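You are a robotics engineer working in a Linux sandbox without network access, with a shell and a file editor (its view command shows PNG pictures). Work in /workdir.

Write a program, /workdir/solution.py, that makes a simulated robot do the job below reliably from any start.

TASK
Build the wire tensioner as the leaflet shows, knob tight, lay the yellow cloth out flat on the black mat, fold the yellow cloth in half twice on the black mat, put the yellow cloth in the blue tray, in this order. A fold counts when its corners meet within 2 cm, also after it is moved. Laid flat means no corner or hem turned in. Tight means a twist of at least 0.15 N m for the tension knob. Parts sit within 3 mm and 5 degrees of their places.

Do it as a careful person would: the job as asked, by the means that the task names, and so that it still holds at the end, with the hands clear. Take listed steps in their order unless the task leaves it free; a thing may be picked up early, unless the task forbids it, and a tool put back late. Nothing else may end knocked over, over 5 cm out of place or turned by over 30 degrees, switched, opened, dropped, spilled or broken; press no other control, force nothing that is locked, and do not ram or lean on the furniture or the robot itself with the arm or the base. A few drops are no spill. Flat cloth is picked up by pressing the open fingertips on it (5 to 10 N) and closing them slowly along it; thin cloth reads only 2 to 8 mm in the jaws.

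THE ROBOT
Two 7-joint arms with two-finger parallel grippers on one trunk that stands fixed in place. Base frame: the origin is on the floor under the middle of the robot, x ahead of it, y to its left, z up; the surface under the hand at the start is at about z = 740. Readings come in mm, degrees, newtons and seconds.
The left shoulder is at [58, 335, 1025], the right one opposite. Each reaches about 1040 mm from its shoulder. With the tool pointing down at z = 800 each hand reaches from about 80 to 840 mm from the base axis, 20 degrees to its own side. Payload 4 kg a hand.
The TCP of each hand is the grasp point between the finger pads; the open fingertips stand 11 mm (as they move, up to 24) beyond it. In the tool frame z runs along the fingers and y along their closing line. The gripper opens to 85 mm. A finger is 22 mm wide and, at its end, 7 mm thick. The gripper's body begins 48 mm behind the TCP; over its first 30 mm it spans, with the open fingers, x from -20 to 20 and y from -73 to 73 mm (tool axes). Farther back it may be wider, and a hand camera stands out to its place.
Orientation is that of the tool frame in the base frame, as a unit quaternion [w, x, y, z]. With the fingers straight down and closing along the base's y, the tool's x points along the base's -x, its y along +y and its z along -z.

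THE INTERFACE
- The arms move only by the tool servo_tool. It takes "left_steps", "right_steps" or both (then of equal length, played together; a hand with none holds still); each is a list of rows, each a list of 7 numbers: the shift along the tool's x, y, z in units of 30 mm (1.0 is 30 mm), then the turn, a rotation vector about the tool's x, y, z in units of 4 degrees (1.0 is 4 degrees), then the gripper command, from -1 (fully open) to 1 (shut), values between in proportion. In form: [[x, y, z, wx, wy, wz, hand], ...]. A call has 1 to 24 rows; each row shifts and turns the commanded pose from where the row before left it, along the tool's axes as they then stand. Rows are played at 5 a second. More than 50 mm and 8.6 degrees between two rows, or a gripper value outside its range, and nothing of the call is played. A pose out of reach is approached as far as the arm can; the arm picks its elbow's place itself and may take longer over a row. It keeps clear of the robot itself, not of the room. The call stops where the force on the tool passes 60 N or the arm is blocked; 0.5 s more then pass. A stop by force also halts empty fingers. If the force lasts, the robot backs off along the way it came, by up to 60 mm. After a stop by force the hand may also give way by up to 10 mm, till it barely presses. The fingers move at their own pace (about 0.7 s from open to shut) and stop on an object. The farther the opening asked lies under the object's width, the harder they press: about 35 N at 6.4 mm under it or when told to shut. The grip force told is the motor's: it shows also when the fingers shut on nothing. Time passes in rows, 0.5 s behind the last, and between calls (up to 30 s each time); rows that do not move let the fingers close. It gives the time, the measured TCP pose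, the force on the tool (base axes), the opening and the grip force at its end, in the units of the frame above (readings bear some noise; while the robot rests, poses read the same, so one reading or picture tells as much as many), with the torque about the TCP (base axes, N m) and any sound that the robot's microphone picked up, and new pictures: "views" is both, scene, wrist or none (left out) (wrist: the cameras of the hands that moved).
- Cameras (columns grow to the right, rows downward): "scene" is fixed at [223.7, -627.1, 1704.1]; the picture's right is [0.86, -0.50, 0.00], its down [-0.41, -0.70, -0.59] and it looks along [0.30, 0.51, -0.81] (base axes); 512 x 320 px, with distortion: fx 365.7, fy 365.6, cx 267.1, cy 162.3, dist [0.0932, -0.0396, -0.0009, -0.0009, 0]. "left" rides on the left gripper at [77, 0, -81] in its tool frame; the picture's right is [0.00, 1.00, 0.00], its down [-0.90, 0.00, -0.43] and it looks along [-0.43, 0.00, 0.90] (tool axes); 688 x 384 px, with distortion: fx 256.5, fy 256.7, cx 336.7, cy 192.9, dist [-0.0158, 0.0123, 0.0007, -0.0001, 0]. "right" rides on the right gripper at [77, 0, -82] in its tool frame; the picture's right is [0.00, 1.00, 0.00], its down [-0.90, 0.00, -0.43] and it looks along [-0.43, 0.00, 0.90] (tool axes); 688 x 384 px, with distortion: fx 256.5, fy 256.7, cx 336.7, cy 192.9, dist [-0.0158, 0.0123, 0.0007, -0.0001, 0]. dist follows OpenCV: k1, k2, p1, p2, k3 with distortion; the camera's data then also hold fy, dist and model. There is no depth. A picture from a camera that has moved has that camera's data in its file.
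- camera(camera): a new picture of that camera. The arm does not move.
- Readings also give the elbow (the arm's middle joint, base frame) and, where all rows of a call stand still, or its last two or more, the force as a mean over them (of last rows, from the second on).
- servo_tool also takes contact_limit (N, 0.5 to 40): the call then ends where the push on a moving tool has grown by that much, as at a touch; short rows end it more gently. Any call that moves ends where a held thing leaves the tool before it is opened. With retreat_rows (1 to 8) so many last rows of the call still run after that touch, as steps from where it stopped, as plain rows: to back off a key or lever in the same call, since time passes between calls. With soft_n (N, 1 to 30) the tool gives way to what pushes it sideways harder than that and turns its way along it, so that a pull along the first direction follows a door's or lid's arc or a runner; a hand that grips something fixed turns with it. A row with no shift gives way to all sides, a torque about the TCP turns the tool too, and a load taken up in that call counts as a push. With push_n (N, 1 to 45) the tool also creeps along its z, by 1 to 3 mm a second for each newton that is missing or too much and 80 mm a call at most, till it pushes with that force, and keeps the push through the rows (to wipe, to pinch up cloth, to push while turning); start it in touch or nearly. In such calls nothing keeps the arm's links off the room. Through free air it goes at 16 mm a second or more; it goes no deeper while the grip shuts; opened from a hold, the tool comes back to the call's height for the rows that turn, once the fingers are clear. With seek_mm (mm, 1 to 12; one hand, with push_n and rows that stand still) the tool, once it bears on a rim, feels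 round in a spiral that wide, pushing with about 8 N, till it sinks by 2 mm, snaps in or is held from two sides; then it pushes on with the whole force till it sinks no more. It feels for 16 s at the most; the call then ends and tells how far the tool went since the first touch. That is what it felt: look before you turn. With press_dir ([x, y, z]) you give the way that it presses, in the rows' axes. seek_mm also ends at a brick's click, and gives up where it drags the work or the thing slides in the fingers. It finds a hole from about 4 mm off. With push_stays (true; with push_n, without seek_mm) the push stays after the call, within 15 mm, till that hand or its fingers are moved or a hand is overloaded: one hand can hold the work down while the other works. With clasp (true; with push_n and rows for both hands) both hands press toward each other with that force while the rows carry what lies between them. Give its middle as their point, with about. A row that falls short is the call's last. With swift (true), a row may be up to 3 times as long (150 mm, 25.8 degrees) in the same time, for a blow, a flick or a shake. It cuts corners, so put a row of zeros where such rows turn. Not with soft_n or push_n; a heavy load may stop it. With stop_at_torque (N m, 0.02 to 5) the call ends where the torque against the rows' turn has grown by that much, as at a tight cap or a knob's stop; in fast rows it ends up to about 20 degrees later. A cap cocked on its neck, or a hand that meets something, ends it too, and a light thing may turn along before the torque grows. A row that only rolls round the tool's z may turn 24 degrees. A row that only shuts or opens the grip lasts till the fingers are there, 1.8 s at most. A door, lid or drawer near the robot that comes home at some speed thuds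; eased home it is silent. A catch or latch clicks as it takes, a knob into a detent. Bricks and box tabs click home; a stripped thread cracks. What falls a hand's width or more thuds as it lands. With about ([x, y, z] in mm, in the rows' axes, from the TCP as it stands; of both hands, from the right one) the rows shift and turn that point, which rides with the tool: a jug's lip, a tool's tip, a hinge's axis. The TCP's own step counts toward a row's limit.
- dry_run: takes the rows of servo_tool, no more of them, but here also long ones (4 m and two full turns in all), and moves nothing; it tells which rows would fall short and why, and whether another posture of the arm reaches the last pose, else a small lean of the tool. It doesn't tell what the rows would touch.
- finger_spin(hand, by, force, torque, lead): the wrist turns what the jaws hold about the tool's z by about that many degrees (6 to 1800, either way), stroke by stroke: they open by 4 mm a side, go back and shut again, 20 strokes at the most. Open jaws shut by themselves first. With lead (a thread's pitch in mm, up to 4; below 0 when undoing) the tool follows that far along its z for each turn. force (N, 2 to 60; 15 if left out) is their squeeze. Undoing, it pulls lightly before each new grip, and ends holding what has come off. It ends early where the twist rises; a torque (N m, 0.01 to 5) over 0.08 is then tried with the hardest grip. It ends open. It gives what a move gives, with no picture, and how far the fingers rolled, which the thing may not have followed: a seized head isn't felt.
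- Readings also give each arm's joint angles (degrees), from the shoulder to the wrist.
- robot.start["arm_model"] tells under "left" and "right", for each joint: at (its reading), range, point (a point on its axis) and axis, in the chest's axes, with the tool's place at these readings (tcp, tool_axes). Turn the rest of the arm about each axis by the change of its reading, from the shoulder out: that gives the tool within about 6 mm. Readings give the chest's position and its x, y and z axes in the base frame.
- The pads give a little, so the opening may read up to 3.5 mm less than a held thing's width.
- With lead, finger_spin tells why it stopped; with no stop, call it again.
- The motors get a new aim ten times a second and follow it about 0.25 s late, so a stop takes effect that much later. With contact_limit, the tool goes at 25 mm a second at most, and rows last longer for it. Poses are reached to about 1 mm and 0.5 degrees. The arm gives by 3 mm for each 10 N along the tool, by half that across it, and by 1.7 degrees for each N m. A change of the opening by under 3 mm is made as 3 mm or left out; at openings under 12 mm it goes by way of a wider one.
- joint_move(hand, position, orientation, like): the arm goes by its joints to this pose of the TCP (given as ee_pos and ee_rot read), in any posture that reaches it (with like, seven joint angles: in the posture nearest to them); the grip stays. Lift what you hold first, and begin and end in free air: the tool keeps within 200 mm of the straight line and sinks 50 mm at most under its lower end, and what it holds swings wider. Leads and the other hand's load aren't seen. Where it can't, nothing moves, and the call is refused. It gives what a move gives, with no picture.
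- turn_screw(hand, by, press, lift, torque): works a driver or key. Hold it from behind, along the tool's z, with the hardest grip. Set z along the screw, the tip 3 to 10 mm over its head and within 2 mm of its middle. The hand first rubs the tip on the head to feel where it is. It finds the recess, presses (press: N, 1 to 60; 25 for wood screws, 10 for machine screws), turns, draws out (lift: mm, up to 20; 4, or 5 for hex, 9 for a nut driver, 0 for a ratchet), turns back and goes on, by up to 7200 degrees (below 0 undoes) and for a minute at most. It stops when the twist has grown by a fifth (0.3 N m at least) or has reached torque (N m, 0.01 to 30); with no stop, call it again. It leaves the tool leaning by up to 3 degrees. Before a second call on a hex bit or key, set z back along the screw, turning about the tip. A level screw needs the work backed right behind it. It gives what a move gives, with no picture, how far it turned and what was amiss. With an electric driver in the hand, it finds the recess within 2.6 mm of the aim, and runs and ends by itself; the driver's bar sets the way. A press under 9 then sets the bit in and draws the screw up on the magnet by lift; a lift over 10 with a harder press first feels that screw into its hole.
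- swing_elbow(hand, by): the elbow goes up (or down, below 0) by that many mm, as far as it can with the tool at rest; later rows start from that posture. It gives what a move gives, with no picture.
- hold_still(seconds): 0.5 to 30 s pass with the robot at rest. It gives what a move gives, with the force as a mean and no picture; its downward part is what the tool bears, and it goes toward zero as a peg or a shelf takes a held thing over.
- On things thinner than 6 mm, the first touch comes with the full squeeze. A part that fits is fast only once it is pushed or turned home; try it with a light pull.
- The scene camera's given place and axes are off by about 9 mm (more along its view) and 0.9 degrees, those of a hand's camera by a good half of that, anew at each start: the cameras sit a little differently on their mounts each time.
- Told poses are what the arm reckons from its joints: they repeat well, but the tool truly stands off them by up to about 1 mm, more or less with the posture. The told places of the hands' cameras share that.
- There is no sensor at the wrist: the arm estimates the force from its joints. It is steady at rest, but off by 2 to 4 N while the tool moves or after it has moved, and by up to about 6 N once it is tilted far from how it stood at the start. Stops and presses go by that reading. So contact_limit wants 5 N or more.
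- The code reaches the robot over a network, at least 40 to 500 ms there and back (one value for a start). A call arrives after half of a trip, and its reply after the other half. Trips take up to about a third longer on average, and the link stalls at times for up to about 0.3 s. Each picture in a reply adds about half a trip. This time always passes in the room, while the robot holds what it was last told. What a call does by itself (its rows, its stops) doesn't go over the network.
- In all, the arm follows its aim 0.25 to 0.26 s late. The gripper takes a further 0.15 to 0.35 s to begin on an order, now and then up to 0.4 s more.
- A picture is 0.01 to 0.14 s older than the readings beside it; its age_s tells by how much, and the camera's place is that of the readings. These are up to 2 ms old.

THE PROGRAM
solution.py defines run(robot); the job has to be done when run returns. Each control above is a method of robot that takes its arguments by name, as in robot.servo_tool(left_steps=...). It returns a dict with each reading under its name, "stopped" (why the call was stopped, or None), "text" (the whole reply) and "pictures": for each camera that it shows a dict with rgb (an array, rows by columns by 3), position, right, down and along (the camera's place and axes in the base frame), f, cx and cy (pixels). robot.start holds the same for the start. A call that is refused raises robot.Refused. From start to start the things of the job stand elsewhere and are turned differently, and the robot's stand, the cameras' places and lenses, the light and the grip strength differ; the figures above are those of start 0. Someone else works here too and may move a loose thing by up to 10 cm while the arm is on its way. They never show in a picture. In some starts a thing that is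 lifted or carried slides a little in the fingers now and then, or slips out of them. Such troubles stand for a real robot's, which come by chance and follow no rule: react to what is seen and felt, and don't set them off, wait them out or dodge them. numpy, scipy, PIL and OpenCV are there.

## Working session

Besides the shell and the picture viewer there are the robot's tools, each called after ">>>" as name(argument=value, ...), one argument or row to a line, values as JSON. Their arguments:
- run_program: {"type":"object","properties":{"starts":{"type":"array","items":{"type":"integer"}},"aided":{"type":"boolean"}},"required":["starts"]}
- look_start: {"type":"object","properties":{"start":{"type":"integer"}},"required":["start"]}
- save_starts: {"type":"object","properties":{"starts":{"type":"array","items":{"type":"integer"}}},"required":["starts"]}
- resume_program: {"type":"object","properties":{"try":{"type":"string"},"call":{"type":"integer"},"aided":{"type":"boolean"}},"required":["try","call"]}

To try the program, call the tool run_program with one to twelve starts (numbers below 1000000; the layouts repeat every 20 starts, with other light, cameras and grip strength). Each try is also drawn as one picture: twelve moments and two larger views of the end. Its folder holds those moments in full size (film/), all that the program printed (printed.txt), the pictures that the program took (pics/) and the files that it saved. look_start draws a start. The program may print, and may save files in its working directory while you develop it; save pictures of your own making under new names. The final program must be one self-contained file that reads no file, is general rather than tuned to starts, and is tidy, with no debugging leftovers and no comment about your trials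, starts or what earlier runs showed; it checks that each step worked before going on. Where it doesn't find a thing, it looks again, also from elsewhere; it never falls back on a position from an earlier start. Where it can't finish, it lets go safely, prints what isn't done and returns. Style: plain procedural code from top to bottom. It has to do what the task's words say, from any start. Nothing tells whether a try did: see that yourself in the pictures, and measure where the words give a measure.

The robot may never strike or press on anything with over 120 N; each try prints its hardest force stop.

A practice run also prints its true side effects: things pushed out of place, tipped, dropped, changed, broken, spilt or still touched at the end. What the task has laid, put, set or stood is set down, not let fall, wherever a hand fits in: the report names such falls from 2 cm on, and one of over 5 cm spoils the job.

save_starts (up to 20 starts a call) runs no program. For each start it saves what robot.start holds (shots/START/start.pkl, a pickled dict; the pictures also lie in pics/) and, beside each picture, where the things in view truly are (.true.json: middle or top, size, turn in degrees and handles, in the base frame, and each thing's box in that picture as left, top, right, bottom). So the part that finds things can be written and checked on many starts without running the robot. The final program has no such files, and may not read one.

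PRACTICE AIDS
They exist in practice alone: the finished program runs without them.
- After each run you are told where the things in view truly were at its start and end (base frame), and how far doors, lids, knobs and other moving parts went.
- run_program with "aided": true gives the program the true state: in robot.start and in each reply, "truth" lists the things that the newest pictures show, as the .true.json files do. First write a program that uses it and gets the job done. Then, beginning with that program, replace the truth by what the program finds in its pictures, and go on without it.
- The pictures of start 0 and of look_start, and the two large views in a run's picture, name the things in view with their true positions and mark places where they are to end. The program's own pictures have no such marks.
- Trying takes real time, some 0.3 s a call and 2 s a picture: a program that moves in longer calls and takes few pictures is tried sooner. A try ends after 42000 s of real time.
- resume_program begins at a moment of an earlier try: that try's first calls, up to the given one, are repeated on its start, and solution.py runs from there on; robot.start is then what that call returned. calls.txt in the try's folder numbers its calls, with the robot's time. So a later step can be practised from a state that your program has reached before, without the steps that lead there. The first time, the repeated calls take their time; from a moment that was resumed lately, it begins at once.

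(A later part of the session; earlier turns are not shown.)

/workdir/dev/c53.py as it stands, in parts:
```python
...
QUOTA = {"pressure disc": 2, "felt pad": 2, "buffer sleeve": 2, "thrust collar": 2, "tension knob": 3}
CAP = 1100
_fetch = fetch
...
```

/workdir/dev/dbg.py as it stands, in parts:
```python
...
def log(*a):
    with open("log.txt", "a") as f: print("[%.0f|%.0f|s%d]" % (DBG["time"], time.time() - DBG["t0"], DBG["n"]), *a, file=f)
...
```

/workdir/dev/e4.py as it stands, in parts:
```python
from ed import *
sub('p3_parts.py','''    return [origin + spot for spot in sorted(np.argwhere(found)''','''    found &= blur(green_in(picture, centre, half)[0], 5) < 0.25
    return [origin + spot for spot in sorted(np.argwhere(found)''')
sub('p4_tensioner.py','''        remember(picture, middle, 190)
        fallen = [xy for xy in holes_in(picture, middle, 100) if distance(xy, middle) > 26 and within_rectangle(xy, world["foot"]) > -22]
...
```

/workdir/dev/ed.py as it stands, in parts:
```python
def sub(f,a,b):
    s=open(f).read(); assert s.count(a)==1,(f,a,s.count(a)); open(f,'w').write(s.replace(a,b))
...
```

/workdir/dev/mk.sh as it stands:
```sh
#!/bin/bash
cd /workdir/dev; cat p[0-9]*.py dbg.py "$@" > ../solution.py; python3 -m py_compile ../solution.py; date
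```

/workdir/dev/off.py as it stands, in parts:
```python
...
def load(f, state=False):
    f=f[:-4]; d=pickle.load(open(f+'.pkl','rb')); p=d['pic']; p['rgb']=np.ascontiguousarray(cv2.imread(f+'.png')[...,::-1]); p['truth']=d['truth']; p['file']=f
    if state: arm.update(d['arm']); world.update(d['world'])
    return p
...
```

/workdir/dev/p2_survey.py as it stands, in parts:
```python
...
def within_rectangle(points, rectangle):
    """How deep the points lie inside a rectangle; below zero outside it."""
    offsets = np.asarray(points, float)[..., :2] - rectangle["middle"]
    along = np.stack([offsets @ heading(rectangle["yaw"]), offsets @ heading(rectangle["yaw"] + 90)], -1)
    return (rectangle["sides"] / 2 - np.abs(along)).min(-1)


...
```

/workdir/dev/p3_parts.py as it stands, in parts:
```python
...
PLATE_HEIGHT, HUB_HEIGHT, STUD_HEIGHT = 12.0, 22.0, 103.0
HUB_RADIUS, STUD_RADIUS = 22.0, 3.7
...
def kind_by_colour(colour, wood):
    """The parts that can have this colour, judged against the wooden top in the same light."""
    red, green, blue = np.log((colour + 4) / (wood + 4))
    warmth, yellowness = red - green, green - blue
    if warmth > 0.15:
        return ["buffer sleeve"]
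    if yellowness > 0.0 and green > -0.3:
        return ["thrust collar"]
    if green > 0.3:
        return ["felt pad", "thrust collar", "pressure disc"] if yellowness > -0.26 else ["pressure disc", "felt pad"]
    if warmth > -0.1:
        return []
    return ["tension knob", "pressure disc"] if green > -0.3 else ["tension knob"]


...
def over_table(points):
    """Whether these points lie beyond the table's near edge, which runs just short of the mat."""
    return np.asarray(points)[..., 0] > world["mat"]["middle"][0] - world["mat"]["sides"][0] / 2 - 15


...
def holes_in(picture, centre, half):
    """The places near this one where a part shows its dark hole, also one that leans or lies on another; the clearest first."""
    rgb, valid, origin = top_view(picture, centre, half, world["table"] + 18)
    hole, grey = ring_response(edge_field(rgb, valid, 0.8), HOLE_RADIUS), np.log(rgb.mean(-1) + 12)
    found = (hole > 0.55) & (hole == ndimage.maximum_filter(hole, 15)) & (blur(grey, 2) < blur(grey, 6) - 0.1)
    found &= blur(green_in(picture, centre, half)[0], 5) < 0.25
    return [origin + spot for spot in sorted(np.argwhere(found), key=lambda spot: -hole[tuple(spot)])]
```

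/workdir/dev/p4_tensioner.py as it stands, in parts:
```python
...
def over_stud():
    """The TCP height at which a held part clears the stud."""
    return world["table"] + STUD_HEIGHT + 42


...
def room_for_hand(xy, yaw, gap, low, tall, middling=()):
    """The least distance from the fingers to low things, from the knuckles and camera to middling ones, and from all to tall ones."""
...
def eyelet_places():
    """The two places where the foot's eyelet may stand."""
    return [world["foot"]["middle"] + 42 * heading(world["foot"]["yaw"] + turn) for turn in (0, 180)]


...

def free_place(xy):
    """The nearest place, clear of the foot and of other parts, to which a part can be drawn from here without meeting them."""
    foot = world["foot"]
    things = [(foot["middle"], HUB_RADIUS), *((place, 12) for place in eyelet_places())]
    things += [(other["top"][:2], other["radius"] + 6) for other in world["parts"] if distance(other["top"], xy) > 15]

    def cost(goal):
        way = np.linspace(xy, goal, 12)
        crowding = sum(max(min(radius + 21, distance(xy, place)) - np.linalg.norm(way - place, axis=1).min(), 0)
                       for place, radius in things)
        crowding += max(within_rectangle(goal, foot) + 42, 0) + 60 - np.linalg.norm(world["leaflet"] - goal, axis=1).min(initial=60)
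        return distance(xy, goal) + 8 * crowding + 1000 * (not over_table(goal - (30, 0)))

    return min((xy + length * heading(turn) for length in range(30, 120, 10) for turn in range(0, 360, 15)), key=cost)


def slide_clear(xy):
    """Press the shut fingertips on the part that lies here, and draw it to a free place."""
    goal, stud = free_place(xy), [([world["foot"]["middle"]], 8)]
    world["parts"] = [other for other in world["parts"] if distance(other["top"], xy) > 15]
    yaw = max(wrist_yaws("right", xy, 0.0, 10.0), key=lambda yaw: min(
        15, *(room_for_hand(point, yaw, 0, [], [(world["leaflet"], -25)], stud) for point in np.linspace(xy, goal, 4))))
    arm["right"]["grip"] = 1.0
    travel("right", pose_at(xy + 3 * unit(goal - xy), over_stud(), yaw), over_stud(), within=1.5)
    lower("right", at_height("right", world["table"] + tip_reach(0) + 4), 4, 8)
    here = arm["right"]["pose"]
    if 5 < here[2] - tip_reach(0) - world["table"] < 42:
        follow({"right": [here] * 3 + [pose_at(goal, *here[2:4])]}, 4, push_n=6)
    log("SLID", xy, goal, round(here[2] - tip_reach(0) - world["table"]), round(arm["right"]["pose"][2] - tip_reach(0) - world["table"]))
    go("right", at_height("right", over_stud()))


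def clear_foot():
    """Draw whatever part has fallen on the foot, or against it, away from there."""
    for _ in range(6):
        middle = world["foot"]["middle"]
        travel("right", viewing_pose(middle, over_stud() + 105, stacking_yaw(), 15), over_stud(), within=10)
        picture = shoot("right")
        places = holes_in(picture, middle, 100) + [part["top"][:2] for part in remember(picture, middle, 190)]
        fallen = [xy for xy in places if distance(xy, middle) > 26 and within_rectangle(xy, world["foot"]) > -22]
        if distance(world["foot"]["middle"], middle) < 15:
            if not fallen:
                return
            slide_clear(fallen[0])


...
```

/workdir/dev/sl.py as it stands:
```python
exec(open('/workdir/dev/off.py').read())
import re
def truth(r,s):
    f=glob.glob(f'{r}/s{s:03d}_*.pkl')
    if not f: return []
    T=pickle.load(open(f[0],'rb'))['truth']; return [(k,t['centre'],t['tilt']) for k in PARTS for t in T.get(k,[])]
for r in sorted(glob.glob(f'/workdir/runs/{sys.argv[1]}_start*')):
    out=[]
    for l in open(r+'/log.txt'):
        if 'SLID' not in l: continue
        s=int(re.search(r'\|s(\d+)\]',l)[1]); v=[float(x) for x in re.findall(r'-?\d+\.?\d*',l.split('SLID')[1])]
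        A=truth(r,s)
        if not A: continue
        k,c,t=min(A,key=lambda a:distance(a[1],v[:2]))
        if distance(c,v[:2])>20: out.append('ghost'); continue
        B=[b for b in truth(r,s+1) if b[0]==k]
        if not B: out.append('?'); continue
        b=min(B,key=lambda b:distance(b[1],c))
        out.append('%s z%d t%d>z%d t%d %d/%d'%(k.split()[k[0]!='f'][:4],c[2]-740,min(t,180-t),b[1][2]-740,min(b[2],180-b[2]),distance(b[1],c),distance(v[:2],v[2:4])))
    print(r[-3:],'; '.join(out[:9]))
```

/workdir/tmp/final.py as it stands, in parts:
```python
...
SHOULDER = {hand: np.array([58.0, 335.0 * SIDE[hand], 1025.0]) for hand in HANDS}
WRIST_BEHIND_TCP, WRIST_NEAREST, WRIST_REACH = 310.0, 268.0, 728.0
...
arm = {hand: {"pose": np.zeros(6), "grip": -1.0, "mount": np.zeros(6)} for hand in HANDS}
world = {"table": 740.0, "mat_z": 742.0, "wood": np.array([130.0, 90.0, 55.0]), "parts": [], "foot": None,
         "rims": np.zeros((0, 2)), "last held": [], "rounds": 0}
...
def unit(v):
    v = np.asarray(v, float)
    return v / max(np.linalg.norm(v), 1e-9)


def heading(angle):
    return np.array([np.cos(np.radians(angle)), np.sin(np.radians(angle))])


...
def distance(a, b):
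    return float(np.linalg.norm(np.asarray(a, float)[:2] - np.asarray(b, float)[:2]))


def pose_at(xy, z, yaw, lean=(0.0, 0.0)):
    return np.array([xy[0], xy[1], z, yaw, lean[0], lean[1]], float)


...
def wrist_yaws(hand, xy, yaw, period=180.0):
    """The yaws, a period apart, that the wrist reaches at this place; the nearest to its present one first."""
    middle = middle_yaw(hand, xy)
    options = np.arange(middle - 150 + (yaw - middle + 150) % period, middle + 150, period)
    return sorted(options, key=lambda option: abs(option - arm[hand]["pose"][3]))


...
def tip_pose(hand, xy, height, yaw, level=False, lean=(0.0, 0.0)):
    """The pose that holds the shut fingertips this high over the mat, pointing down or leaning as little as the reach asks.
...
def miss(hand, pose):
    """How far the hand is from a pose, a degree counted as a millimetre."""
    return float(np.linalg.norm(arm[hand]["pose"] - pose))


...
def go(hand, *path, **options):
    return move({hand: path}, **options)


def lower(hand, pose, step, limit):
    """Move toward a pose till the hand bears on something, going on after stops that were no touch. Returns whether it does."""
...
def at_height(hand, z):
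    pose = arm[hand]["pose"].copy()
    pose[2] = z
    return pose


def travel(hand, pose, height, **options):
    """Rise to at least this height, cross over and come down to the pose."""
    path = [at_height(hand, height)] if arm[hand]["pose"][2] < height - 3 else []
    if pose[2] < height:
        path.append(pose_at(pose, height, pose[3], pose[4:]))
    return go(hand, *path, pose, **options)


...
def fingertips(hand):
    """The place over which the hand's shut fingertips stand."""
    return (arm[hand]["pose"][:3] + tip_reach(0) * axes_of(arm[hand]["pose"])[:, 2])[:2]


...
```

```bash
cd /workdir/dev; python3 - <<'E'
from ed import *
import inspect
print(inspect.getsource(between))
s=open('p4_tensioner.py').read()
a=s.index('def free_place(xy):'); b=s.index('def clear_foot():')
s=s[:a]+'''def plan_push(xy, turn, length, yaw):
    """A push of the part that lies here, so far along this bearing: how bad it is, the fingertips' way, their height and their yaw.

    A little chance in the cost keeps a push that did not help from being made again and again."""
    foot, goal = world["foot"], xy + length * heading(turn)
    way, tips = np.linspace(xy, goal, 12), np.linspace(xy - 31 * heading(turn), goal - 24 * heading(turn), 6)
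    things = [([foot["middle"]], HUB_RADIUS), (eyelet_places(), 12), *(([part["top"][:2]], part["radius"]) for part in world["parts"])]
    crowding = sum(max(min(radius + 21, distance(xy, place)) - np.linalg.norm(way - place, axis=1).min(), 0)
                   for places, radius in things for place in places)
    crowding += max(within_rectangle(goal, foot) + 42, 0) + 60 - np.linalg.norm(world["leaflet"] - goal, axis=1).min(initial=60)
    room = min(room_for_hand(point, yaw, 0, things, [(world["leaflet"], -25)], [([foot["middle"]], 8)]) for point in tips)
    over_plate = within_rectangle(tips, foot).max() > -13
    crowding += 2 * max(4 - room, 0) + 1.5 * over_plate * max(-14 - within_rectangle(xy, foot), 0)
    handy = over_table(goal - (30, 0)) and distance(goal, SHOULDER["right"]) < WRIST_REACH
    return length + 8 * crowding + 1000 * (not handy) + np.random.uniform(0, 40), tips, 1 + PLATE_HEIGHT * over_plate, yaw


def push_clear(xy):
    """Push the part that lies here to a free place, with the shut fingertips."""
    world["parts"] = [other for other in world["parts"] if distance(other["top"], xy) > 15]
    pushes = [plan_push(xy, turn, length, yaw) for turn, length in product(range(0, 360, 15), range(30, 140, 20))
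              for yaw in wrist_yaws("right", xy, turn + 90)]
    _, tips, height, yaw = min(pushes, key=lambda push: push[0])
    first, last = (tip_pose("right", point, height, yaw) for point in tips[[0, -1]])
    arm["right"]["grip"] = 1.0
    travel("right", pose_at(first, over_stud(), yaw, first[4:]), over_stud(), within=1.5)
    lower("right", first, 5, 8)
    if miss("right", first) < 5:
        lower("right", last, 5, 8)
    log("SLID", xy, tips[-1] + 24 * unit(tips[-1] - tips[0]), "cost", round(_), height, round(miss("right", first)), round(miss("right", last)))
    go("right", at_height("right", over_stud()))


'''+s[b:]
s=s.replace('slide_clear','push_clear').replace('"""Draw whatever part has fallen','"""Push whatever part has fallen')
open('p4_tensioner.py','w').write(s)
sub('p3_parts.py','if yellowness > 0.0 and green > -0.3:','if yellowness > 0.0 and green > -0.3 - 0.6 * yellowness:')
E
grep -n "def within_rectangle" -A8 p2_survey.py; grep -n "left_behind" -B2 -A3 p7_fold.py p8_job.py | head -70; python3 strip.py
```

```text
def between(f,a,b,new):
    s=open(f).read(); i=s.index(a); j=s.index(b,i) if b else len(s); open(f,'w').write(s[:i]+new+s[j:])

35:def within_rectangle(points, rectangle):
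36-    """How deep the points lie inside a rectangle; below zero outside it."""
37-    offsets = np.asarray(points, float)[..., :2] - rectangle["middle"]
38-    along = np.stack([offsets @ heading(rectangle["yaw"]), offsets @ heading(rectangle["yaw"] + 90)], -1)
39-    return (rectangle["sides"] / 2 - np.abs(along)).min(-1)
40-
41-
42-def find_mat(pictures):
43-    """The big dark rectangle on the wooden top, or None."""
p7_fold.py-393-
p7_fold.py-394-
p7_fold.py:395:def left_behind(edge):
p7_fold.py-396-    """Whether the left camera, looking in under the lifted corners, sees a layer still lying at the table's edge."""
p7_fold.py-397-    yellow = yellow_in(shoot("left"), edge + (12, 18), 9, world["mat_z"])[0]
p7_fold.py-398-    tlayers("behind%.2f" % yellow.mean(), None)
--
p7_fold.py-405-    places = [(start + on * diagonal, height) for on, height in ((24, 70), (65, 150), (110, 235))] + [(tray["middle"] + (50, -310), 235)]
p7_fold.py-406-    lifting = [{"left": tip_pose("left", xy, height, here[3], lean=here[4:])} for xy, height in places]
p7_fold.py:407:    if not carry(lifting[:1], 18) or left_behind(edge) or not carry(lifting[1:], 18):
p7_fold.py-408-        return False
p7_fold.py-409-    seen = box_in(shoot("left"), "tray", tray["middle"], 300)
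p7_fold.py-410-    log("tray again", seen); tlayers("hang", None)
undefined: []
unused: []
long lines: [224, 1040, 1708, 1998, 2128, 2237, 2317, 2361] lines 2467
```

```bash
cd /workdir/dev; sed -n 399p p7_fold.py; sed -i '399s/1\.4/0.5/' p7_fold.py; sed -n 399p p7_fold.py; sed -i 's/^CAP = 1100/CAP = 1000/' c53.py; ./mk.sh cl.py c53.py; cat > /tmp/t.py <<'E'
exec(open('/workdir/dev/off.py').read())
p=load(glob.glob('/workdir/runs/126_start169/s239_*.png')[0],True)
for xy in holes_in(p,world['foot']['middle'],100):
    if distance(xy,world['foot']['middle'])<26: continue
    t=time.time()
    pushes = [plan_push(xy, turn, length, yaw) for turn, length in product(range(0, 360, 15), range(30, 140, 20)) for yaw in wrist_yaws("right", xy, turn + 90)]
    b=min(pushes,key=lambda p:p[0]); print(xy,world['foot']['middle'],b[0],b[1][[0,-1]].tolist(),b[2:],time.time()-t)
E
python3 /tmp/t.py
```

```text
    return yellow.mean() > 1.4
    return yellow.mean() > 0.5
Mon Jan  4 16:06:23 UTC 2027
[ 267.87 -272.27] [ 307.87 -326.27] 99.44572674483051 [[259.8449109934234, -302.20993596652363], [284.950358368368, -208.51513081648397]] (np.float64(1.0), np.float64(-15.0)) 0.6327652931213379
[ 361.87 -326.27] [ 307.87 -326.27] 459.83909124712784 [[353.8449109934234, -356.20993596652363], [378.950358368368, -262.515130816484]] (np.float64(13.0), np.float64(-195.0)) 0.6276328563690186
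```

>>> run_program(
  starts=[147,148,154,157,160,161,162,163,165,169,171,172],
  aided=true,
)

```text
start 147: the program ran to its end; ended at 3204 s after 1255 calls; force stops 0; side effects: none; picture: runs/127_start147/film.png
truly, at the start (base frame, mm): tensioner foot middle [486.0, -234.0, 791.0], turned 132.0 degrees; pressure disc middle [556.0, -361.0, 744.0], turned -122.0 degrees; felt pad middle [447.0, -463.0, 745.0], turned -173.0 degrees; felt pad middle [431.0, -367.0, 745.0], turned 151.0 degrees; pressure disc middle [716.0, -202.0, 744.0], turned 176.0 degrees; buffer sleeve middle [775.0, -232.0, 751.0], turned 165.0 degrees; thrust collar middle [585.0, -472.0, 744.0], turned -74.0 degrees; tension knob middle [659.0, -416.0, 748.0], turned 99.0 degrees; yellow cloth middle [771.0, 382.0, 760.0], its own corners [[839.0, 426.0, 781.0], [742.0, 486.0, 745.0], [679.0, 347.0, 776.0], [781.0, 289.0, 745.0]], 24% lying open; black mat top [595.0, 50.0, 742.0], turned -90.0 degrees; tray top [502.0, 408.0, 744.0], turned -91.0 degrees; blue tray middle [502.0, 408.0, 752.0], turned -91.0 degrees
truly, at the end (base frame, mm): tensioner foot middle [481.0, -235.0, 791.0], turned 134.0 degrees; pressure disc middle [481.0, -235.0, 766.0], turned 125.0 degrees; felt pad middle [548.0, -221.0, 745.0], turned -178.0 degrees; felt pad middle [481.0, -235.0, 775.0], turned -144.0 degrees; pressure disc middle [518.0, -189.0, 744.0], turned 150.0 degrees; buffer sleeve middle [775.0, -232.0, 751.0], turned 165.0 degrees; thrust collar middle [585.0, -472.0, 744.0], turned -74.0 degrees; tension knob middle [659.0, -416.0, 748.0], turned 99.0 degrees; yellow cloth middle [771.0, 382.0, 760.0], its own corners [[839.0, 426.0, 781.0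], [742.0, 486.0, 745.0], [679.0, 347.0, 776.0], [781.0, 289.0, 745.0]], 24% lying open; black mat top [595.0, 50.0, 742.0], turned -90.0 degrees; tray top [502.0, 408.0, 744.0], turned -91.0 degrees; blue tray middle [502.0, 408.0, 752.0], turned -91.0 degrees
Not done: build the tensioner, lay the cloth out flat, fold the cloth twice, put the cloth in the tray (the felt pad could not be found and picked up).

start 148: the program ran to its end; ended at 995 s after 645 calls; force stops 0; side effects: none; picture: runs/127_start148/film.png
truly, at the start (base frame, mm): tensioner foot middle [299.0, -270.0, 791.0], turned 57.0 degrees; pressure disc middle [535.0, -383.0, 744.0], turned -142.0 degrees; felt pad middle [616.0, -297.0, 745.0], turned -73.0 degrees; felt pad middle [419.0, -187.0, 746.0], turned 84.0 degrees; pressure disc middle [333.0, -376.0, 744.0], turned -38.0 degrees; buffer sleeve middle [493.0, -266.0, 751.0], turned 159.0 degrees; thrust collar middle [358.0, -438.0, 744.0], turned 125.0 degrees; tension knob middle [493.0, -190.0, 748.0], turned 89.0 degrees; yellow cloth middle [733.0, 326.0, 760.0], its own corners [[756.0, 404.0, 781.0], [643.0, 388.0, 745.0], [684.0, 240.0, 776.0], [799.0, 261.0, 745.0]], 25% lying open; black mat top [445.0, 50.0, 742.0], turned -90.0 degrees; tray top [369.0, 403.0, 744.0], turned -91.0 degrees; blue tray middle [369.0, 403.0, 752.0], turned -91.0 degrees; white tub middle [731.0, 327.0, 760.0], turned -75.0 degrees
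truly, at the end (base frame, mm): tensioner foot middle [299.0, -270.0, 791.0], turned 57.0 degrees; pressure disc middle [299.0, -271.0, 794.0], turned -160.0 degrees; felt pad middle [299.0, -271.0, 775.0], turned -8.0 degrees; felt pad middle [299.0, -270.0, 785.0], turned 72.0 degrees; pressure disc middle [299.0, -271.0, 766.0], turned -156.0 degrees; buffer sleeve middle [299.0, -270.0, 809.0], turned 132.0 degrees; thrust collar middle [63.0, -173.0, 50.0], turned 115.0 degrees; tension knob middle [493.0, -190.0, 748.0], turned 89.0 degrees; yellow cloth middle [733.0, 326.0, 760.0], its own corners [[756.0, 404.0, 781.0], [643.0, 388.0, 745.0], [684.0, 240.0, 776.0], [799.0, 261.0, 745.0]], 25% lying open; black mat top [445.0, 50.0, 742.0], turned -90.0 degrees; tray top [369.0, 403.0, 744.0], turned -91.0 degrees; blue tray middle [369.0, 403.0, 752.0], turned -91.0 degrees
Not done: build the tensioner, lay the cloth out flat, fold the cloth twice, put the cloth in the tray (the thrust collar could not be found and picked up).

start 154: the program ran to its end; ended at 1269 s after 712 calls; force stops 0; side effects: none; picture: runs/127_start154/film.png
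truly, at the start (base frame, mm): tensioner foot middle [469.0, -342.0, 791.0], turned -137.0 degrees; pressure disc middle [577.0, -414.0, 744.0], turned 88.0 degrees; felt pad middle [513.0, -531.0, 745.0], turned 113.0 degrees; felt pad middle [735.0, -361.0, 745.0], turned 47.0 degrees; pressure disc middle [594.0, -339.0, 744.0], turned -137.0 degrees; buffer sleeve middle [679.0, -408.0, 751.0], turned -51.0 degrees; thrust collar middle [675.0, -245.0, 744.0], turned 8.0 degrees; tension knob middle [735.0, -263.0, 748.0], turned -120.0 degrees; yellow cloth middle [756.0, 369.0, 760.0], its own corners [[794.0, 441.0, 781.0], [679.0, 446.0, 745.0], [692.0, 293.0, 776.0], [810.0, 292.0, 745.0]], 25% lying open; black mat top [595.0, 0.0, 742.0], turned -90.0 degrees; tray top [526.0, 374.0, 744.0], turned -86.0 degrees; blue tray middle [526.0, 374.0, 752.0], turned -86.0 degrees; white tub middle [755.0, 370.0, 760.0], turned -86.0 degrees
truly, at the end (base frame, mm): tensioner foot middle [470.0, -341.0, 791.0], turned -138.0 degrees; pressure disc middle [470.0, -341.0, 766.0], turned 113.0 degrees; felt pad middle [470.0, -341.0, 785.0], turned 88.0 degrees; felt pad middle [470.0, -341.0, 775.0], turned 29.0 degrees; pressure disc middle [470.0, -341.0, 794.0], turned 44.0 degrees; buffer sleeve middle [470.0, -341.0, 809.0], turned 85.0 degrees; thrust collar middle [470.0, -340.0, 824.0], turned 62.0 degrees; tension knob middle [470.0, -341.0, 837.0], turned -164.0 degrees; yellow cloth middle [756.0, 369.0, 760.0], its own corners [[794.0, 441.0, 781.0], [679.0, 446.0, 745.0], [692.0, 293.0, 776.0], [810.0, 292.0, 745.0]], 25% lying open; black mat top [595.0, 0.0, 742.0], turned -90.0 degrees; tray top [526.0, 374.0, 744.0], turned -86.0 degrees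; blue tray middle [526.0, 374.0, 752.0], turned -86.0 degrees

start 157: the program ran to its end; ended at 1351 s after 748 calls; force stops 0; side effects: none; picture: runs/127_start157/film.png
truly, at the start (base frame, mm): tensioner foot middle [304.0, -254.0, 793.0], turned -117.0 degrees; pressure disc middle [509.0, -240.0, 744.0], turned 166.0 degrees; felt pad middle [461.0, -403.0, 745.0], turned 151.0 degrees; felt pad middle [374.0, -502.0, 745.0], turned 114.0 degrees; pressure disc middle [359.0, -368.0, 744.0], turned 151.0 degrees; buffer sleeve middle [528.0, -341.0, 751.0], turned -96.0 degrees; thrust collar middle [570.0, -413.0, 744.0], turned -173.0 degrees; tension knob middle [478.0, -315.0, 748.0], turned -139.0 degrees; yellow cloth middle [632.0, 329.0, 760.0], its own corners [[674.0, 398.0, 781.0], [561.0, 411.0, 745.0], [564.0, 257.0, 776.0], [681.0, 249.0, 745.0]], 24% lying open; black mat top [445.0, 0.0, 742.0], turned -90.0 degrees; tray top [356.0, 356.0, 744.0], turned -87.0 degrees; blue tray middle [356.0, 356.0, 752.0], turned -87.0 degrees; white tub middle [631.0, 330.0, 760.0], turned -90.0 degrees
truly, at the end (base frame, mm): tensioner foot middle [304.0, -254.0, 793.0], turned -130.0 degrees; pressure disc middle [304.0, -255.0, 795.0], turned 92.0 degrees; felt pad middle [303.0, -254.0, 776.0], turned 26.0 degrees; pressure disc middle [304.0, -254.0, 767.0], turned 147.0 degrees; buffer sleeve middle [303.0, -255.0, 810.0], turned 158.0 degrees; tension knob middle [304.0, -255.0, 838.0], turned 168.0 degrees; yellow cloth middle [632.0, 329.0, 760.0], its own corners [[674.0, 398.0, 781.0], [561.0, 411.0, 745.0], [564.0, 257.0, 776.0], [681.0, 249.0, 745.0]], 24% lying open; black mat top [445.0, 0.0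, 742.0], turned -90.0 degrees; tray top [356.0, 356.0, 744.0], turned -87.0 degrees; blue tray middle [356.0, 356.0, 752.0], turned -87.0 degrees; white tub middle [631.0, 330.0, 760.0], turned -90.0 degrees

start 160: the program ran to its end; ended at 1277 s after 728 calls; force stops 0; side effects: none; picture: runs/127_start160/film.png
truly, at the start (base frame, mm): tensioner foot middle [398.0, -181.0, 791.0], turned -71.0 degrees; pressure disc middle [688.0, -153.0, 744.0], turned 79.0 degrees; felt pad middle [470.0, -303.0, 745.0], turned 131.0 degrees; felt pad middle [611.0, -285.0, 745.0], turned 156.0 degrees; pressure disc middle [634.0, -407.0, 744.0], turned 159.0 degrees; buffer sleeve middle [743.0, -267.0, 751.0], turned 164.0 degrees; thrust collar middle [453.0, -411.0, 744.0], turned 44.0 degrees; tension knob middle [607.0, -191.0, 748.0], turned -126.0 degrees; yellow cloth middle [811.0, 379.0, 760.0], its own corners [[813.0, 460.0, 781.0], [708.0, 413.0, 745.0], [788.0, 282.0, 776.0], [894.0, 334.0, 745.0]], 25% lying open; black mat top [545.0, 100.0, 742.0], turned -90.0 degrees; tray top [470.0, 471.0, 744.0], turned -89.0 degrees; blue tray middle [470.0, 471.0, 752.0], turned -89.0 degrees
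truly, at the end (base frame, mm): tensioner foot middle [401.0, -184.0, 791.0], turned -68.0 degrees; pressure disc middle [401.0, -184.0, 794.0], turned -103.0 degrees; felt pad middle [401.0, -184.0, 785.0], turned -173.0 degrees; felt pad middle [401.0, -184.0, 775.0], turned -168.0 degrees; buffer sleeve middle [401.0, -184.0, 809.0], turned 114.0 degrees; tension knob middle [401.0, -184.0, 837.0], turned -165.0 degrees; yellow cloth middle [811.0, 379.0, 760.0], its own corners [[813.0, 460.0, 781.0], [708.0, 413.0, 745.0], [788.0, 282.0, 776.0], [894.0, 334.0, 745.0]], 25% lying open; black mat top [545.0, 100.0, 742.0], turned -90.0 degrees; tray top [470.0, 471.0, 744.0], turned -89.0 degrees; blue tray middle [470.0, 471.0, 752.0], turned -89.0 degrees

start 161: the program ran to its end; ended at 767 s after 558 calls; force stops 0; side effects: none; picture: runs/127_start161/film.png
truly, at the start (base frame, mm): tensioner foot middle [402.0, -233.0, 791.0], turned -157.0 degrees; pressure disc middle [393.0, -350.0, 744.0], turned 137.0 degrees; felt pad middle [288.0, -354.0, 745.0], turned 46.0 degrees; felt pad middle [550.0, -394.0, 745.0], turned 79.0 degrees; pressure disc middle [550.0, -464.0, 744.0], turned 156.0 degrees; buffer sleeve middle [527.0, -237.0, 751.0], turned 157.0 degrees; thrust collar middle [288.0, -413.0, 744.0], turned -134.0 degrees; tension knob middle [431.0, -470.0, 748.0], turned 67.0 degrees; yellow cloth middle [593.0, 425.0, 760.0], its own corners [[636.0, 494.0, 781.0], [523.0, 507.0, 745.0], [524.0, 354.0, 776.0], [641.0, 344.0, 745.0]], 24% lying open; black mat top [445.0, 50.0, 742.0], turned -90.0 degrees; tray top [377.0, 417.0, 744.0], turned -89.0 degrees; tensioner leaflet middle [781.0, -292.0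, 873.0], turned -92.0 degrees; blue tray middle [377.0, 417.0, 752.0], turned -89.0 degrees
truly, at the end (base frame, mm): tensioner foot middle [402.0, -233.0, 791.0], turned -157.0 degrees; pressure disc middle [402.0, -233.0, 766.0], turned -22.0 degrees; felt pad middle [402.0, -233.0, 775.0], turned 98.0 degrees; felt pad middle [402.0, -233.0, 785.0], turned 171.0 degrees; pressure disc middle [402.0, -233.0, 794.0], turned 113.0 degrees; buffer sleeve middle [402.0, -233.0, 809.0], turned -85.0 degrees; thrust collar middle [402.0, -233.0, 824.0], turned 101.0 degrees; tension knob middle [487.0, -58.0, 758.0], turned 73.0 degrees; yellow cloth middle [593.0, 425.0, 760.0], its own corners [[636.0, 494.0, 781.0], [523.0, 507.0, 745.0], [524.0, 354.0, 776.0], [641.0, 344.0, 745.0]], 24% lying open; black mat top [445.0, 50.0, 742.0], turned -90.0 degrees; blue tray middle [377.0, 417.0, 752.0], turned -89.0 degrees; white tub middle [592.0, 426.0, 760.0], turned -90.0 degrees
Not done: build the tensioner, lay the cloth out flat, fold the cloth twice, put the cloth in the tray (the tension knob could not be found and picked up).

start 162: the program ran to its end; ended at 900 s after 498 calls; force stops 0; side effects: none; picture: runs/127_start162/film.png
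truly, at the start (base frame, mm): tensioner foot middle [730.0, -352.0, 791.0], turned -84.0 degrees; pressure disc middle [565.0, -306.0, 744.0], turned -170.0 degrees; felt pad middle [549.0, -450.0, 745.0], turned -151.0 degrees; felt pad middle [720.0, -216.0, 745.0], turned -149.0 degrees; pressure disc middle [447.0, -293.0, 744.0], turned -89.0 degrees; buffer sleeve middle [615.0, -361.0, 751.0], turned -172.0 degrees; thrust collar middle [632.0, -200.0, 744.0], turned -26.0 degrees; tension knob middle [371.0, -294.0, 748.0], turned -21.0 degrees; yellow cloth middle [722.0, 377.0, 760.0], its own corners [[750.0, 453.0, 781.0], [636.0, 443.0, 745.0], [669.0, 293.0, 776.0], [785.0, 308.0, 745.0]], 25% lying open; black mat top [545.0, 50.0, 742.0], turned -90.0 degrees; tray top [473.0, 447.0, 744.0], turned -84.0 degrees; blue tray middle [473.0, 447.0, 752.0], turned -84.0 degrees
truly, at the end (base frame, mm): tensioner foot middle [730.0, -352.0, 791.0], turned -84.0 degrees; pressure disc middle [730.0, -352.0, 794.0], turned -99.0 degrees; felt pad middle [730.0, -352.0, 785.0], turned 17.0 degrees; felt pad middle [730.0, -352.0, 775.0], turned 171.0 degrees; pressure disc middle [730.0, -352.0, 766.0], turned -39.0 degrees; buffer sleeve middle [809.0, -301.0, 750.0], turned 117.0 degrees; thrust collar middle [632.0, -200.0, 744.0], turned -26.0 degrees; tension knob middle [371.0, -294.0, 748.0], turned -21.0 degrees; yellow cloth middle [722.0, 377.0, 760.0], its own corners [[750.0, 453.0, 781.0], [636.0, 443.0, 745.0], [669.0, 293.0, 776.0], [785.0, 308.0, 745.0]], 25% lying open; black mat top [545.0, 50.0, 742.0], turned -90.0 degrees; tray top [473.0, 447.0, 744.0], turned -84.0 degrees; blue tray middle [473.0, 447.0, 752.0], turned -84.0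 degrees
Not done: build the tensioner, lay the cloth out flat, fold the cloth twice, put the cloth in the tray (the buffer sleeve could not be found and picked up).

start 163: the program ran to its end; ended at 1332 s after 738 calls; force stops 0; side effects: none; picture: runs/127_start163/film.png
truly, at the start (base frame, mm): tensioner foot middle [490.0, -413.0, 791.0], turned -176.0 degrees; pressure disc middle [415.0, -210.0, 744.0], turned -37.0 degrees; felt pad middle [583.0, -259.0, 745.0], turned -68.0 degrees; felt pad middle [514.0, -241.0, 745.0], turned 12.0 degrees; pressure disc middle [647.0, -254.0, 744.0], turned 130.0 degrees; buffer sleeve middle [655.0, -356.0, 751.0], turned -46.0 degrees; thrust collar middle [652.0, -477.0, 744.0], turned 154.0 degrees; tension knob middle [749.0, -205.0, 748.0], turned -91.0 degrees; yellow cloth middle [859.0, 369.0, 760.0], its own corners [[889.0, 444.0, 781.0], [775.0, 437.0, 745.0], [804.0, 286.0, 776.0], [921.0, 298.0, 745.0]], 24% lying open; black mat top [595.0, 50.0, 742.0], turned -90.0 degrees; tray top [522.0, 398.0, 744.0], turned -91.0 degrees
truly, at the end (base frame, mm): tensioner foot middle [491.0, -412.0, 791.0], turned -176.0 degrees; pressure disc middle [492.0, -412.0, 794.0], turned -126.0 degrees; felt pad middle [492.0, -412.0, 775.0], turned -65.0 degrees; felt pad middle [492.0, -412.0, 785.0], turned -71.0 degrees; pressure disc middle [491.0, -412.0, 766.0], turned 159.0 degrees; buffer sleeve middle [491.0, -412.0, 809.0], turned -151.0 degrees; tension knob middle [491.0, -412.0, 837.0], turned -122.0 degrees; yellow cloth middle [859.0, 369.0, 760.0], its own corners [[889.0, 444.0, 781.0], [775.0, 437.0, 745.0], [804.0, 286.0, 776.0], [921.0, 298.0, 745.0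]], 24% lying open; black mat top [595.0, 50.0, 742.0], turned -90.0 degrees; tray top [522.0, 398.0, 744.0], turned -91.0 degrees; blue tray middle [522.0, 398.0, 752.0], turned -91.0 degrees

start 165: the program ran to its end; ended at 1502 s after 793 calls; force stops 0; side effects: none; picture: runs/127_start165/film.png
truly, at the start (base frame, mm): tensioner foot middle [416.0, -389.0, 791.0], turned -11.0 degrees; pressure disc middle [308.0, -316.0, 744.0], turned -61.0 degrees; felt pad middle [314.0, -499.0, 745.0], turned 151.0 degrees; felt pad middle [328.0, -237.0, 745.0], turned 141.0 degrees; pressure disc middle [483.0, -291.0, 744.0], turned 178.0 degrees; buffer sleeve middle [630.0, -233.0, 751.0], turned -5.0 degrees; thrust collar middle [573.0, -306.0, 744.0], turned -107.0 degrees; tension knob middle [632.0, -436.0, 748.0], turned 125.0 degrees; yellow cloth middle [627.0, 359.0, 760.0], its own corners [[671.0, 427.0, 781.0], [558.0, 443.0, 745.0], [556.0, 290.0, 776.0], [673.0, 278.0, 745.0]], 24% lying open; black mat top [445.0, 0.0, 742.0], turned -90.0 degrees; tray top [366.0, 401.0, 744.0], turned -83.0 degrees; tensioner leaflet middle [794.0, -417.0, 873.0], turned -87.0 degrees; blue tray middle [366.0, 401.0, 752.0], turned -83.0 degrees
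truly, at the end (base frame, mm): tensioner foot middle [415.0, -390.0, 791.0], turned -10.0 degrees; pressure disc middle [415.0, -391.0, 794.0], turned -58.0 degrees; felt pad middle [415.0, -390.0, 775.0], turned -34.0 degrees; felt pad middle [415.0, -391.0, 785.0], turned 95.0 degrees; pressure disc middle [415.0, -391.0, 766.0], turned -170.0 degrees; buffer sleeve middle [415.0, -390.0, 809.0], turned -9.0 degrees; tension knob middle [415.0, -390.0, 837.0], turned 120.0 degrees; yellow cloth middle [627.0, 359.0, 760.0], its own corners [[671.0, 427.0, 781.0], [558.0, 443.0, 745.0], [556.0, 290.0, 776.0], [673.0, 278.0, 745.0]], 24% lying open; black mat top [445.0, 0.0, 742.0], turned -90.0 degrees; tray top [366.0, 401.0, 744.0], turned -83.0 degrees; blue tray middle [366.0, 401.0, 752.0], turned -83.0 degrees; white tub middle [626.0, 360.0, 760.0], turned -91.0 degrees

start 169: the program ran to its end; ended at 792 s after 405 calls; force stops 0; side effects: none; picture: runs/127_start169/film.png
truly, at the start (base frame, mm): tensioner foot middle [307.0, -328.0, 793.0], turned -114.0 degrees; pressure disc middle [574.0, -379.0, 744.0], turned -83.0 degrees; felt pad middle [567.0, -441.0, 745.0], turned 128.0 degrees; felt pad middle [344.0, -442.0, 745.0], turned 28.0 degrees; pressure disc middle [482.0, -363.0, 744.0], turned -120.0 degrees; buffer sleeve middle [570.0, -521.0, 751.0], turned -25.0 degrees; thrust collar middle [432.0, -520.0, 744.0], turned 115.0 degrees; tension knob middle [344.0, -547.0, 748.0], turned 75.0 degrees; yellow cloth middle [635.0, 286.0, 760.0], its own corners [[691.0, 345.0, 781.0], [583.0, 381.0, 745.0], [553.0, 231.0, 776.0], [666.0, 198.0, 745.0]], 24% lying open; black mat top [445.0, -50.0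, 742.0], turned -90.0 degrees; tray top [368.0, 315.0, 744.0], turned -93.0 degrees; white tub middle [634.0, 287.0, 760.0], turned -102.0 degrees; blue tray middle [368.0, 315.0, 752.0], turned -93.0 degrees
truly, at the end (base frame, mm): tensioner foot middle [307.0, -329.0, 793.0], turned -114.0 degrees; pressure disc middle [419.0, -309.0, 744.0], turned -99.0 degrees; felt pad middle [307.0, -329.0, 786.0], turned -58.0 degrees; felt pad middle [308.0, -302.0, 769.0], turned 9.0 degrees; pressure disc middle [307.0, -329.0, 767.0], turned -44.0 degrees; buffer sleeve middle [570.0, -521.0, 751.0], turned -25.0 degrees; thrust collar middle [432.0, -520.0, 744.0], turned 115.0 degrees; tension knob middle [344.0, -547.0, 748.0], turned 75.0 degrees; black mat top [445.0, -50.0, 742.0], turned -90.0 degrees; blue tray middle [368.0, 315.0, 752.0], turned -93.0 degrees
Not done: build the tensioner, lay the cloth out flat, fold the cloth twice, put the cloth in the tray (the felt pad could not be found and picked up).

start 171: the program ran to its end; ended at 1239 s after 720 calls; force stops 0; side effects: none; picture: runs/127_start171/film.png
truly, at the start (base frame, mm): tensioner foot middle [377.0, -185.0, 793.0], turned 1.0 degrees; pressure disc middle [500.0, -486.0, 744.0], turned 14.0 degrees; felt pad middle [464.0, -330.0, 745.0], turned 40.0 degrees; felt pad middle [308.0, -296.0, 745.0], turned -94.0 degrees; pressure disc middle [470.0, -114.0, 746.0], turned 4.0 degrees; buffer sleeve middle [507.0, -191.0, 751.0], turned 63.0 degrees; thrust collar middle [348.0, -447.0, 744.0], turned 102.0 degrees; tension knob middle [540.0, -365.0, 748.0], turned 173.0 degrees; yellow cloth middle [688.0, 352.0, 760.0], its own corners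 [[736.0, 417.0, 781.0], [624.0, 439.0, 745.0], [613.0, 286.0, 776.0], [730.0, 268.0, 745.0]], 25% lying open; black mat top [445.0, 50.0, 742.0], turned -90.0 degrees; tray top [378.0, 431.0, 744.0], turned -87.0 degrees; tensioner leaflet middle [786.0, -353.0, 873.0], turned -97.0 degrees; blue tray middle [378.0, 431.0, 752.0], turned -87.0 degrees; white tub middle [687.0, 353.0, 760.0], turned -95.0 degrees
truly, at the end (base frame, mm): tensioner foot middle [377.0, -183.0, 793.0], turned 3.0 degrees; pressure disc middle [377.0, -182.0, 767.0], turned 54.0 degrees; felt pad middle [377.0, -183.0, 776.0], turned -32.0 degrees; pressure disc middle [377.0, -183.0, 795.0], turned 29.0 degrees; buffer sleeve middle [377.0, -184.0, 810.0], turned -1.0 degrees; tension knob middle [377.0, -185.0, 838.0], turned 138.0 degrees; yellow cloth middle [688.0, 352.0, 760.0], its own corners [[736.0, 417.0, 781.0], [624.0, 439.0, 745.0], [613.0, 286.0, 776.0], [730.0, 268.0, 745.0]], 25% lying open; black mat top [445.0, 50.0, 742.0], turned -90.0 degrees; tray top [378.0, 431.0, 744.0], turned -87.0 degrees; blue tray middle [378.0, 431.0, 752.0], turned -87.0 degrees; white tub middle [687.0, 353.0, 760.0], turned -95.0 degrees

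start 172: the program ran to its end; ended at 1370 s after 624 calls; force stops 0; side effects: none; picture: runs/127_start172/film.png
truly, at the start (base frame, mm): tensioner foot middle [411.0, -223.0, 791.0], turned -16.0 degrees; pressure disc middle [368.0, -351.0, 744.0], turned -94.0 degrees; felt pad middle [426.0, -445.0, 745.0], turned -41.0 degrees; felt pad middle [451.0, -339.0, 745.0], turned -40.0 degrees; pressure disc middle [633.0, -401.0, 744.0], turned -124.0 degrees; buffer sleeve middle [563.0, -366.0, 751.0], turned 67.0 degrees; thrust collar middle [556.0, -221.0, 744.0], turned -55.0 degrees; tension knob middle [513.0, -309.0, 748.0], turned 173.0 degrees; yellow cloth middle [759.0, 366.0, 760.0], its own corners [[760.0, 447.0, 781.0], [656.0, 399.0, 745.0], [736.0, 269.0, 776.0], [841.0, 322.0, 745.0]], 25% lying open; black mat top [495.0, 50.0, 742.0], turned -90.0 degrees; tray top [417.0, 417.0, 744.0], turned -96.0 degrees; blue tray middle [417.0, 417.0, 752.0], turned -96.0 degrees; white tub middle [757.0, 366.0, 760.0], turned -59.0 degrees; tensioner leaflet middle [862.0, -350.0, 873.0], turned -89.0 degrees
truly, at the end (base frame, mm): tensioner foot middle [410.0, -223.0, 791.0], turned -15.0 degrees; pressure disc middle [409.0, -223.0, 794.0], turned 79.0 degrees; felt pad middle [409.0, -223.0, 775.0], turned -118.0 degrees; thrust collar middle [409.0, -223.0, 824.0], turned -51.0 degrees; tension knob middle [410.0, -223.0, 837.0], turned 143.0 degrees; yellow cloth middle [759.0, 366.0, 760.0], its own corners [[760.0, 447.0, 781.0], [656.0, 399.0, 745.0], [736.0, 269.0, 776.0], [841.0, 322.0, 745.0]], 25% lying open; black mat top [495.0, 50.0, 742.0], turned -90.0 degrees; tray top [417.0, 417.0, 744.0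], turned -96.0 degrees; blue tray middle [417.0, 417.0, 752.0], turned -96.0 degrees
```

```bash
cd /workdir/dev; python3 sl.py 127; for s in 147 161 162 169; do echo "== $s"; grep -E "SLID|TIPPED|STOOD|SET ASIDE|not |DROP|LIES" ../runs/127_start$s/log.txt | tail -5 | cut -c1-170; done
```

```text
147 disc z23 t23>z23 t23 1/70; disc z23 t23>z23 t23 0/70; disc z23 t23>z4 t0 45/130; disc z4 t0>z4 t0 0/50; disc z4 t0>z4 t0 0/70; disc z4 t0>z4 t0 0/49; disc z4 t0>z4 t0 0/69; disc z4 t0>z4 t0 0/50; disc z4 t0>z4 t0 0/50
148 disc z13 t30>z4 t0 15/49; disc z4 t0>z4 t0 91/89; felt z11 t22>z5 t0 3/50; felt z5 t0>z5 t0 0/50; felt z5 t0>z5 t0 0/49; felt z5 t0>z5 t0 0/70; felt z5 t0>z5 t0 0/50; felt z5 t0>z5 t0 0/50; coll z16 t0>z4 t0 61/110
154 felt z17 t0>z5 t0 46/69; felt z11 t24>z5 t0 6/50; felt z5 t0>z5 t0 0/49; felt z5 t0>z5 t0 0/49; felt z5 t0>z5 t0 0/49; felt z5 t0>z5 t0 0/49; felt z5 t0>z5 t0 74/69; coll z4 t0>z4 t0 0/50; coll z4 t0>z4 t0 0/50
157 disc z22 t20>z22 t20 0/70; disc z22 t20>z22 t20 0/70; disc z22 t20>z22 t20 0/70; disc z22 t20>z23 t21 2/70; disc z23 t21>z23 t21 0/70; disc z23 t21>z23 t22 1/70; disc z22 t21>z22 t19 2/70; disc z22 t19>z22 t19 1/70; disc z22 t19>z21 t18 2/70
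160 disc z16 t0>z16 t0 0/50; disc z16 t0>z16 t0 0/70; disc z4 t0>z4 t0 7/89; disc z4 t0>z4 t0 0/30; disc z4 t0>z4 t0 0/30; disc z4 t0>z4 t0 0/30; disc z4 t0>z4 t0 0/30; disc z4 t0>z4 t0 0/30; disc z4 t0>z4 t0 0/29
161 
162 disc z4 t0>z4 t0 51/49; felt z5 t0>z5 t0 0/49
163 disc z12 t28>z4 t0 16/70; disc z4 t0>z4 t0 0/30; disc z4 t0>z4 t0 0/30; disc z4 t0>z4 t0 0/49; disc z4 t0>z4 t0 0/30; disc z4 t0>z4 t0 0/30; disc z4 t0>z4 t0 0/30; disc z4 t0>z4 t0 0/49; disc z4 t0>z4 t0 0/50
165 disc z16 t0>z4 t0 43/70; disc z4 t0>z4 t0 0/30; disc z4 t0>z4 t0 0/49; disc z4 t0>z4 t0 0/30; disc z4 t0>z4 t0 0/30; disc z4 t0>z4 t0 0/30; disc z16 t2>z13 t32 8/50; disc z4 t0>z4 t0 0/30; disc z4 t0>z4 t0 0/30
169 disc z23 t18>z23 t18 1/70; disc z23 t18>z23 t19 1/70; disc z23 t19>z23 t19 1/70; disc z23 t19>z23 t19 0/70; disc z23 t19>z23 t19 1/70; disc z23 t19>z23 t19 1/89; disc z4 t0>z4 t0 0/30; disc z4 t0>z4 t0 0/30; disc z4 t0>z4 t0 0/49
171 ?; felt z25 t32>z5 t0 47/70; coll z18 t2>z18 t2 0/89; coll z18 t2>z18 t2 0/130; coll z18 t2>z18 t2 0/130; coll z18 t2>z18 t2 0/130; coll z18 t2>z18 t2 0/130; coll z18 t2>z18 t2 0/130; coll z18 t2>z18 t2 0/130
172 disc z16 t0>z4 t0 35/70; felt z11 t26>z5 t0 5/30; felt z5 t0>z5 t0 0/30; felt z5 t0>z5 t0 0/49; felt z5 t0>z5 t0 0/30; felt z5 t0>z5 t0 0/30; felt z5 t0>z5 t0 0/30; felt z5 t0>z5 t0 0/30; felt z5 t0>z5 t0 0/30
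== 147
[3127|2486|s256] SLID [ 516.9 -190.5] [ 516.9 -140.5] cost 114 13.0 58 2
[3146|2501|s257] SLID [ 516.9 -190.5] [ 516.9 -140.5] cost 106 13.0 58 1
[3165|2517|s258] SLID [ 516.9 -190.5] [ 516.9 -160.5] cost 126 13.0 38 1
[3185|2533|s259] SLID [ 516.9 -190.5] [ 516.9 -120.5] cost 116 13.0 77 0
[3198|2545|s263] TROUBLE the felt pad could not be found and picked up
== 161
[576|524|s135] DROP thrust collar [ 439.  -167.9]
[580|527|s136] LIES [([421.0, -150.0, 746.0], 180)] foot [402.0, -233.0, 791.0]
[643|596|s151] DROP leaning tension knob [475.  31.]
[650|601|s152] LIES [([487.0, -58.0, 758.0], 90)] foot [402.0, -233.0, 791.0]
[755|689|s185] TROUBLE the tension knob could not be found and picked up
== 162
[585|446|s79] SLID [ 725.6 -416.8] [ 768.9 -441.8] cost 129 13.0 57 1
[662|528|s90] SLID [ 725.7 -416.7] [ 769.  -441.7] cost 129 13.0 56 2
[782|657|s110] DROP buffer sleeve [ 782.7 -336.5]
[790|662|s111] LIES [([809.0, -301.0, 750.0], 90)] foot [730.0, -352.0, 791.0]
[895|747|s140] TROUBLE the buffer sleeve could not be found and picked up
== 169
[572|454|s69] SLID [ 355.8 -276.5] [ 355.8 -246.5] cost 79 13.0 37 1
[606|488|s75] DROP felt pad [ 328.3 -301.5]
[610|491|s76] LIES [([415.0, -367.0, 745.0], 180), ([308.0, -303.0, 770.0], 56)] foot [307.0, -329.0, 793.0]
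[640|516|s79] SLID [ 356.1 -276.5] [ 416.7 -311.5] cost 83 1.0 77 1
[787|652|s118] TROUBLE the felt pad could not be found and picked up
```

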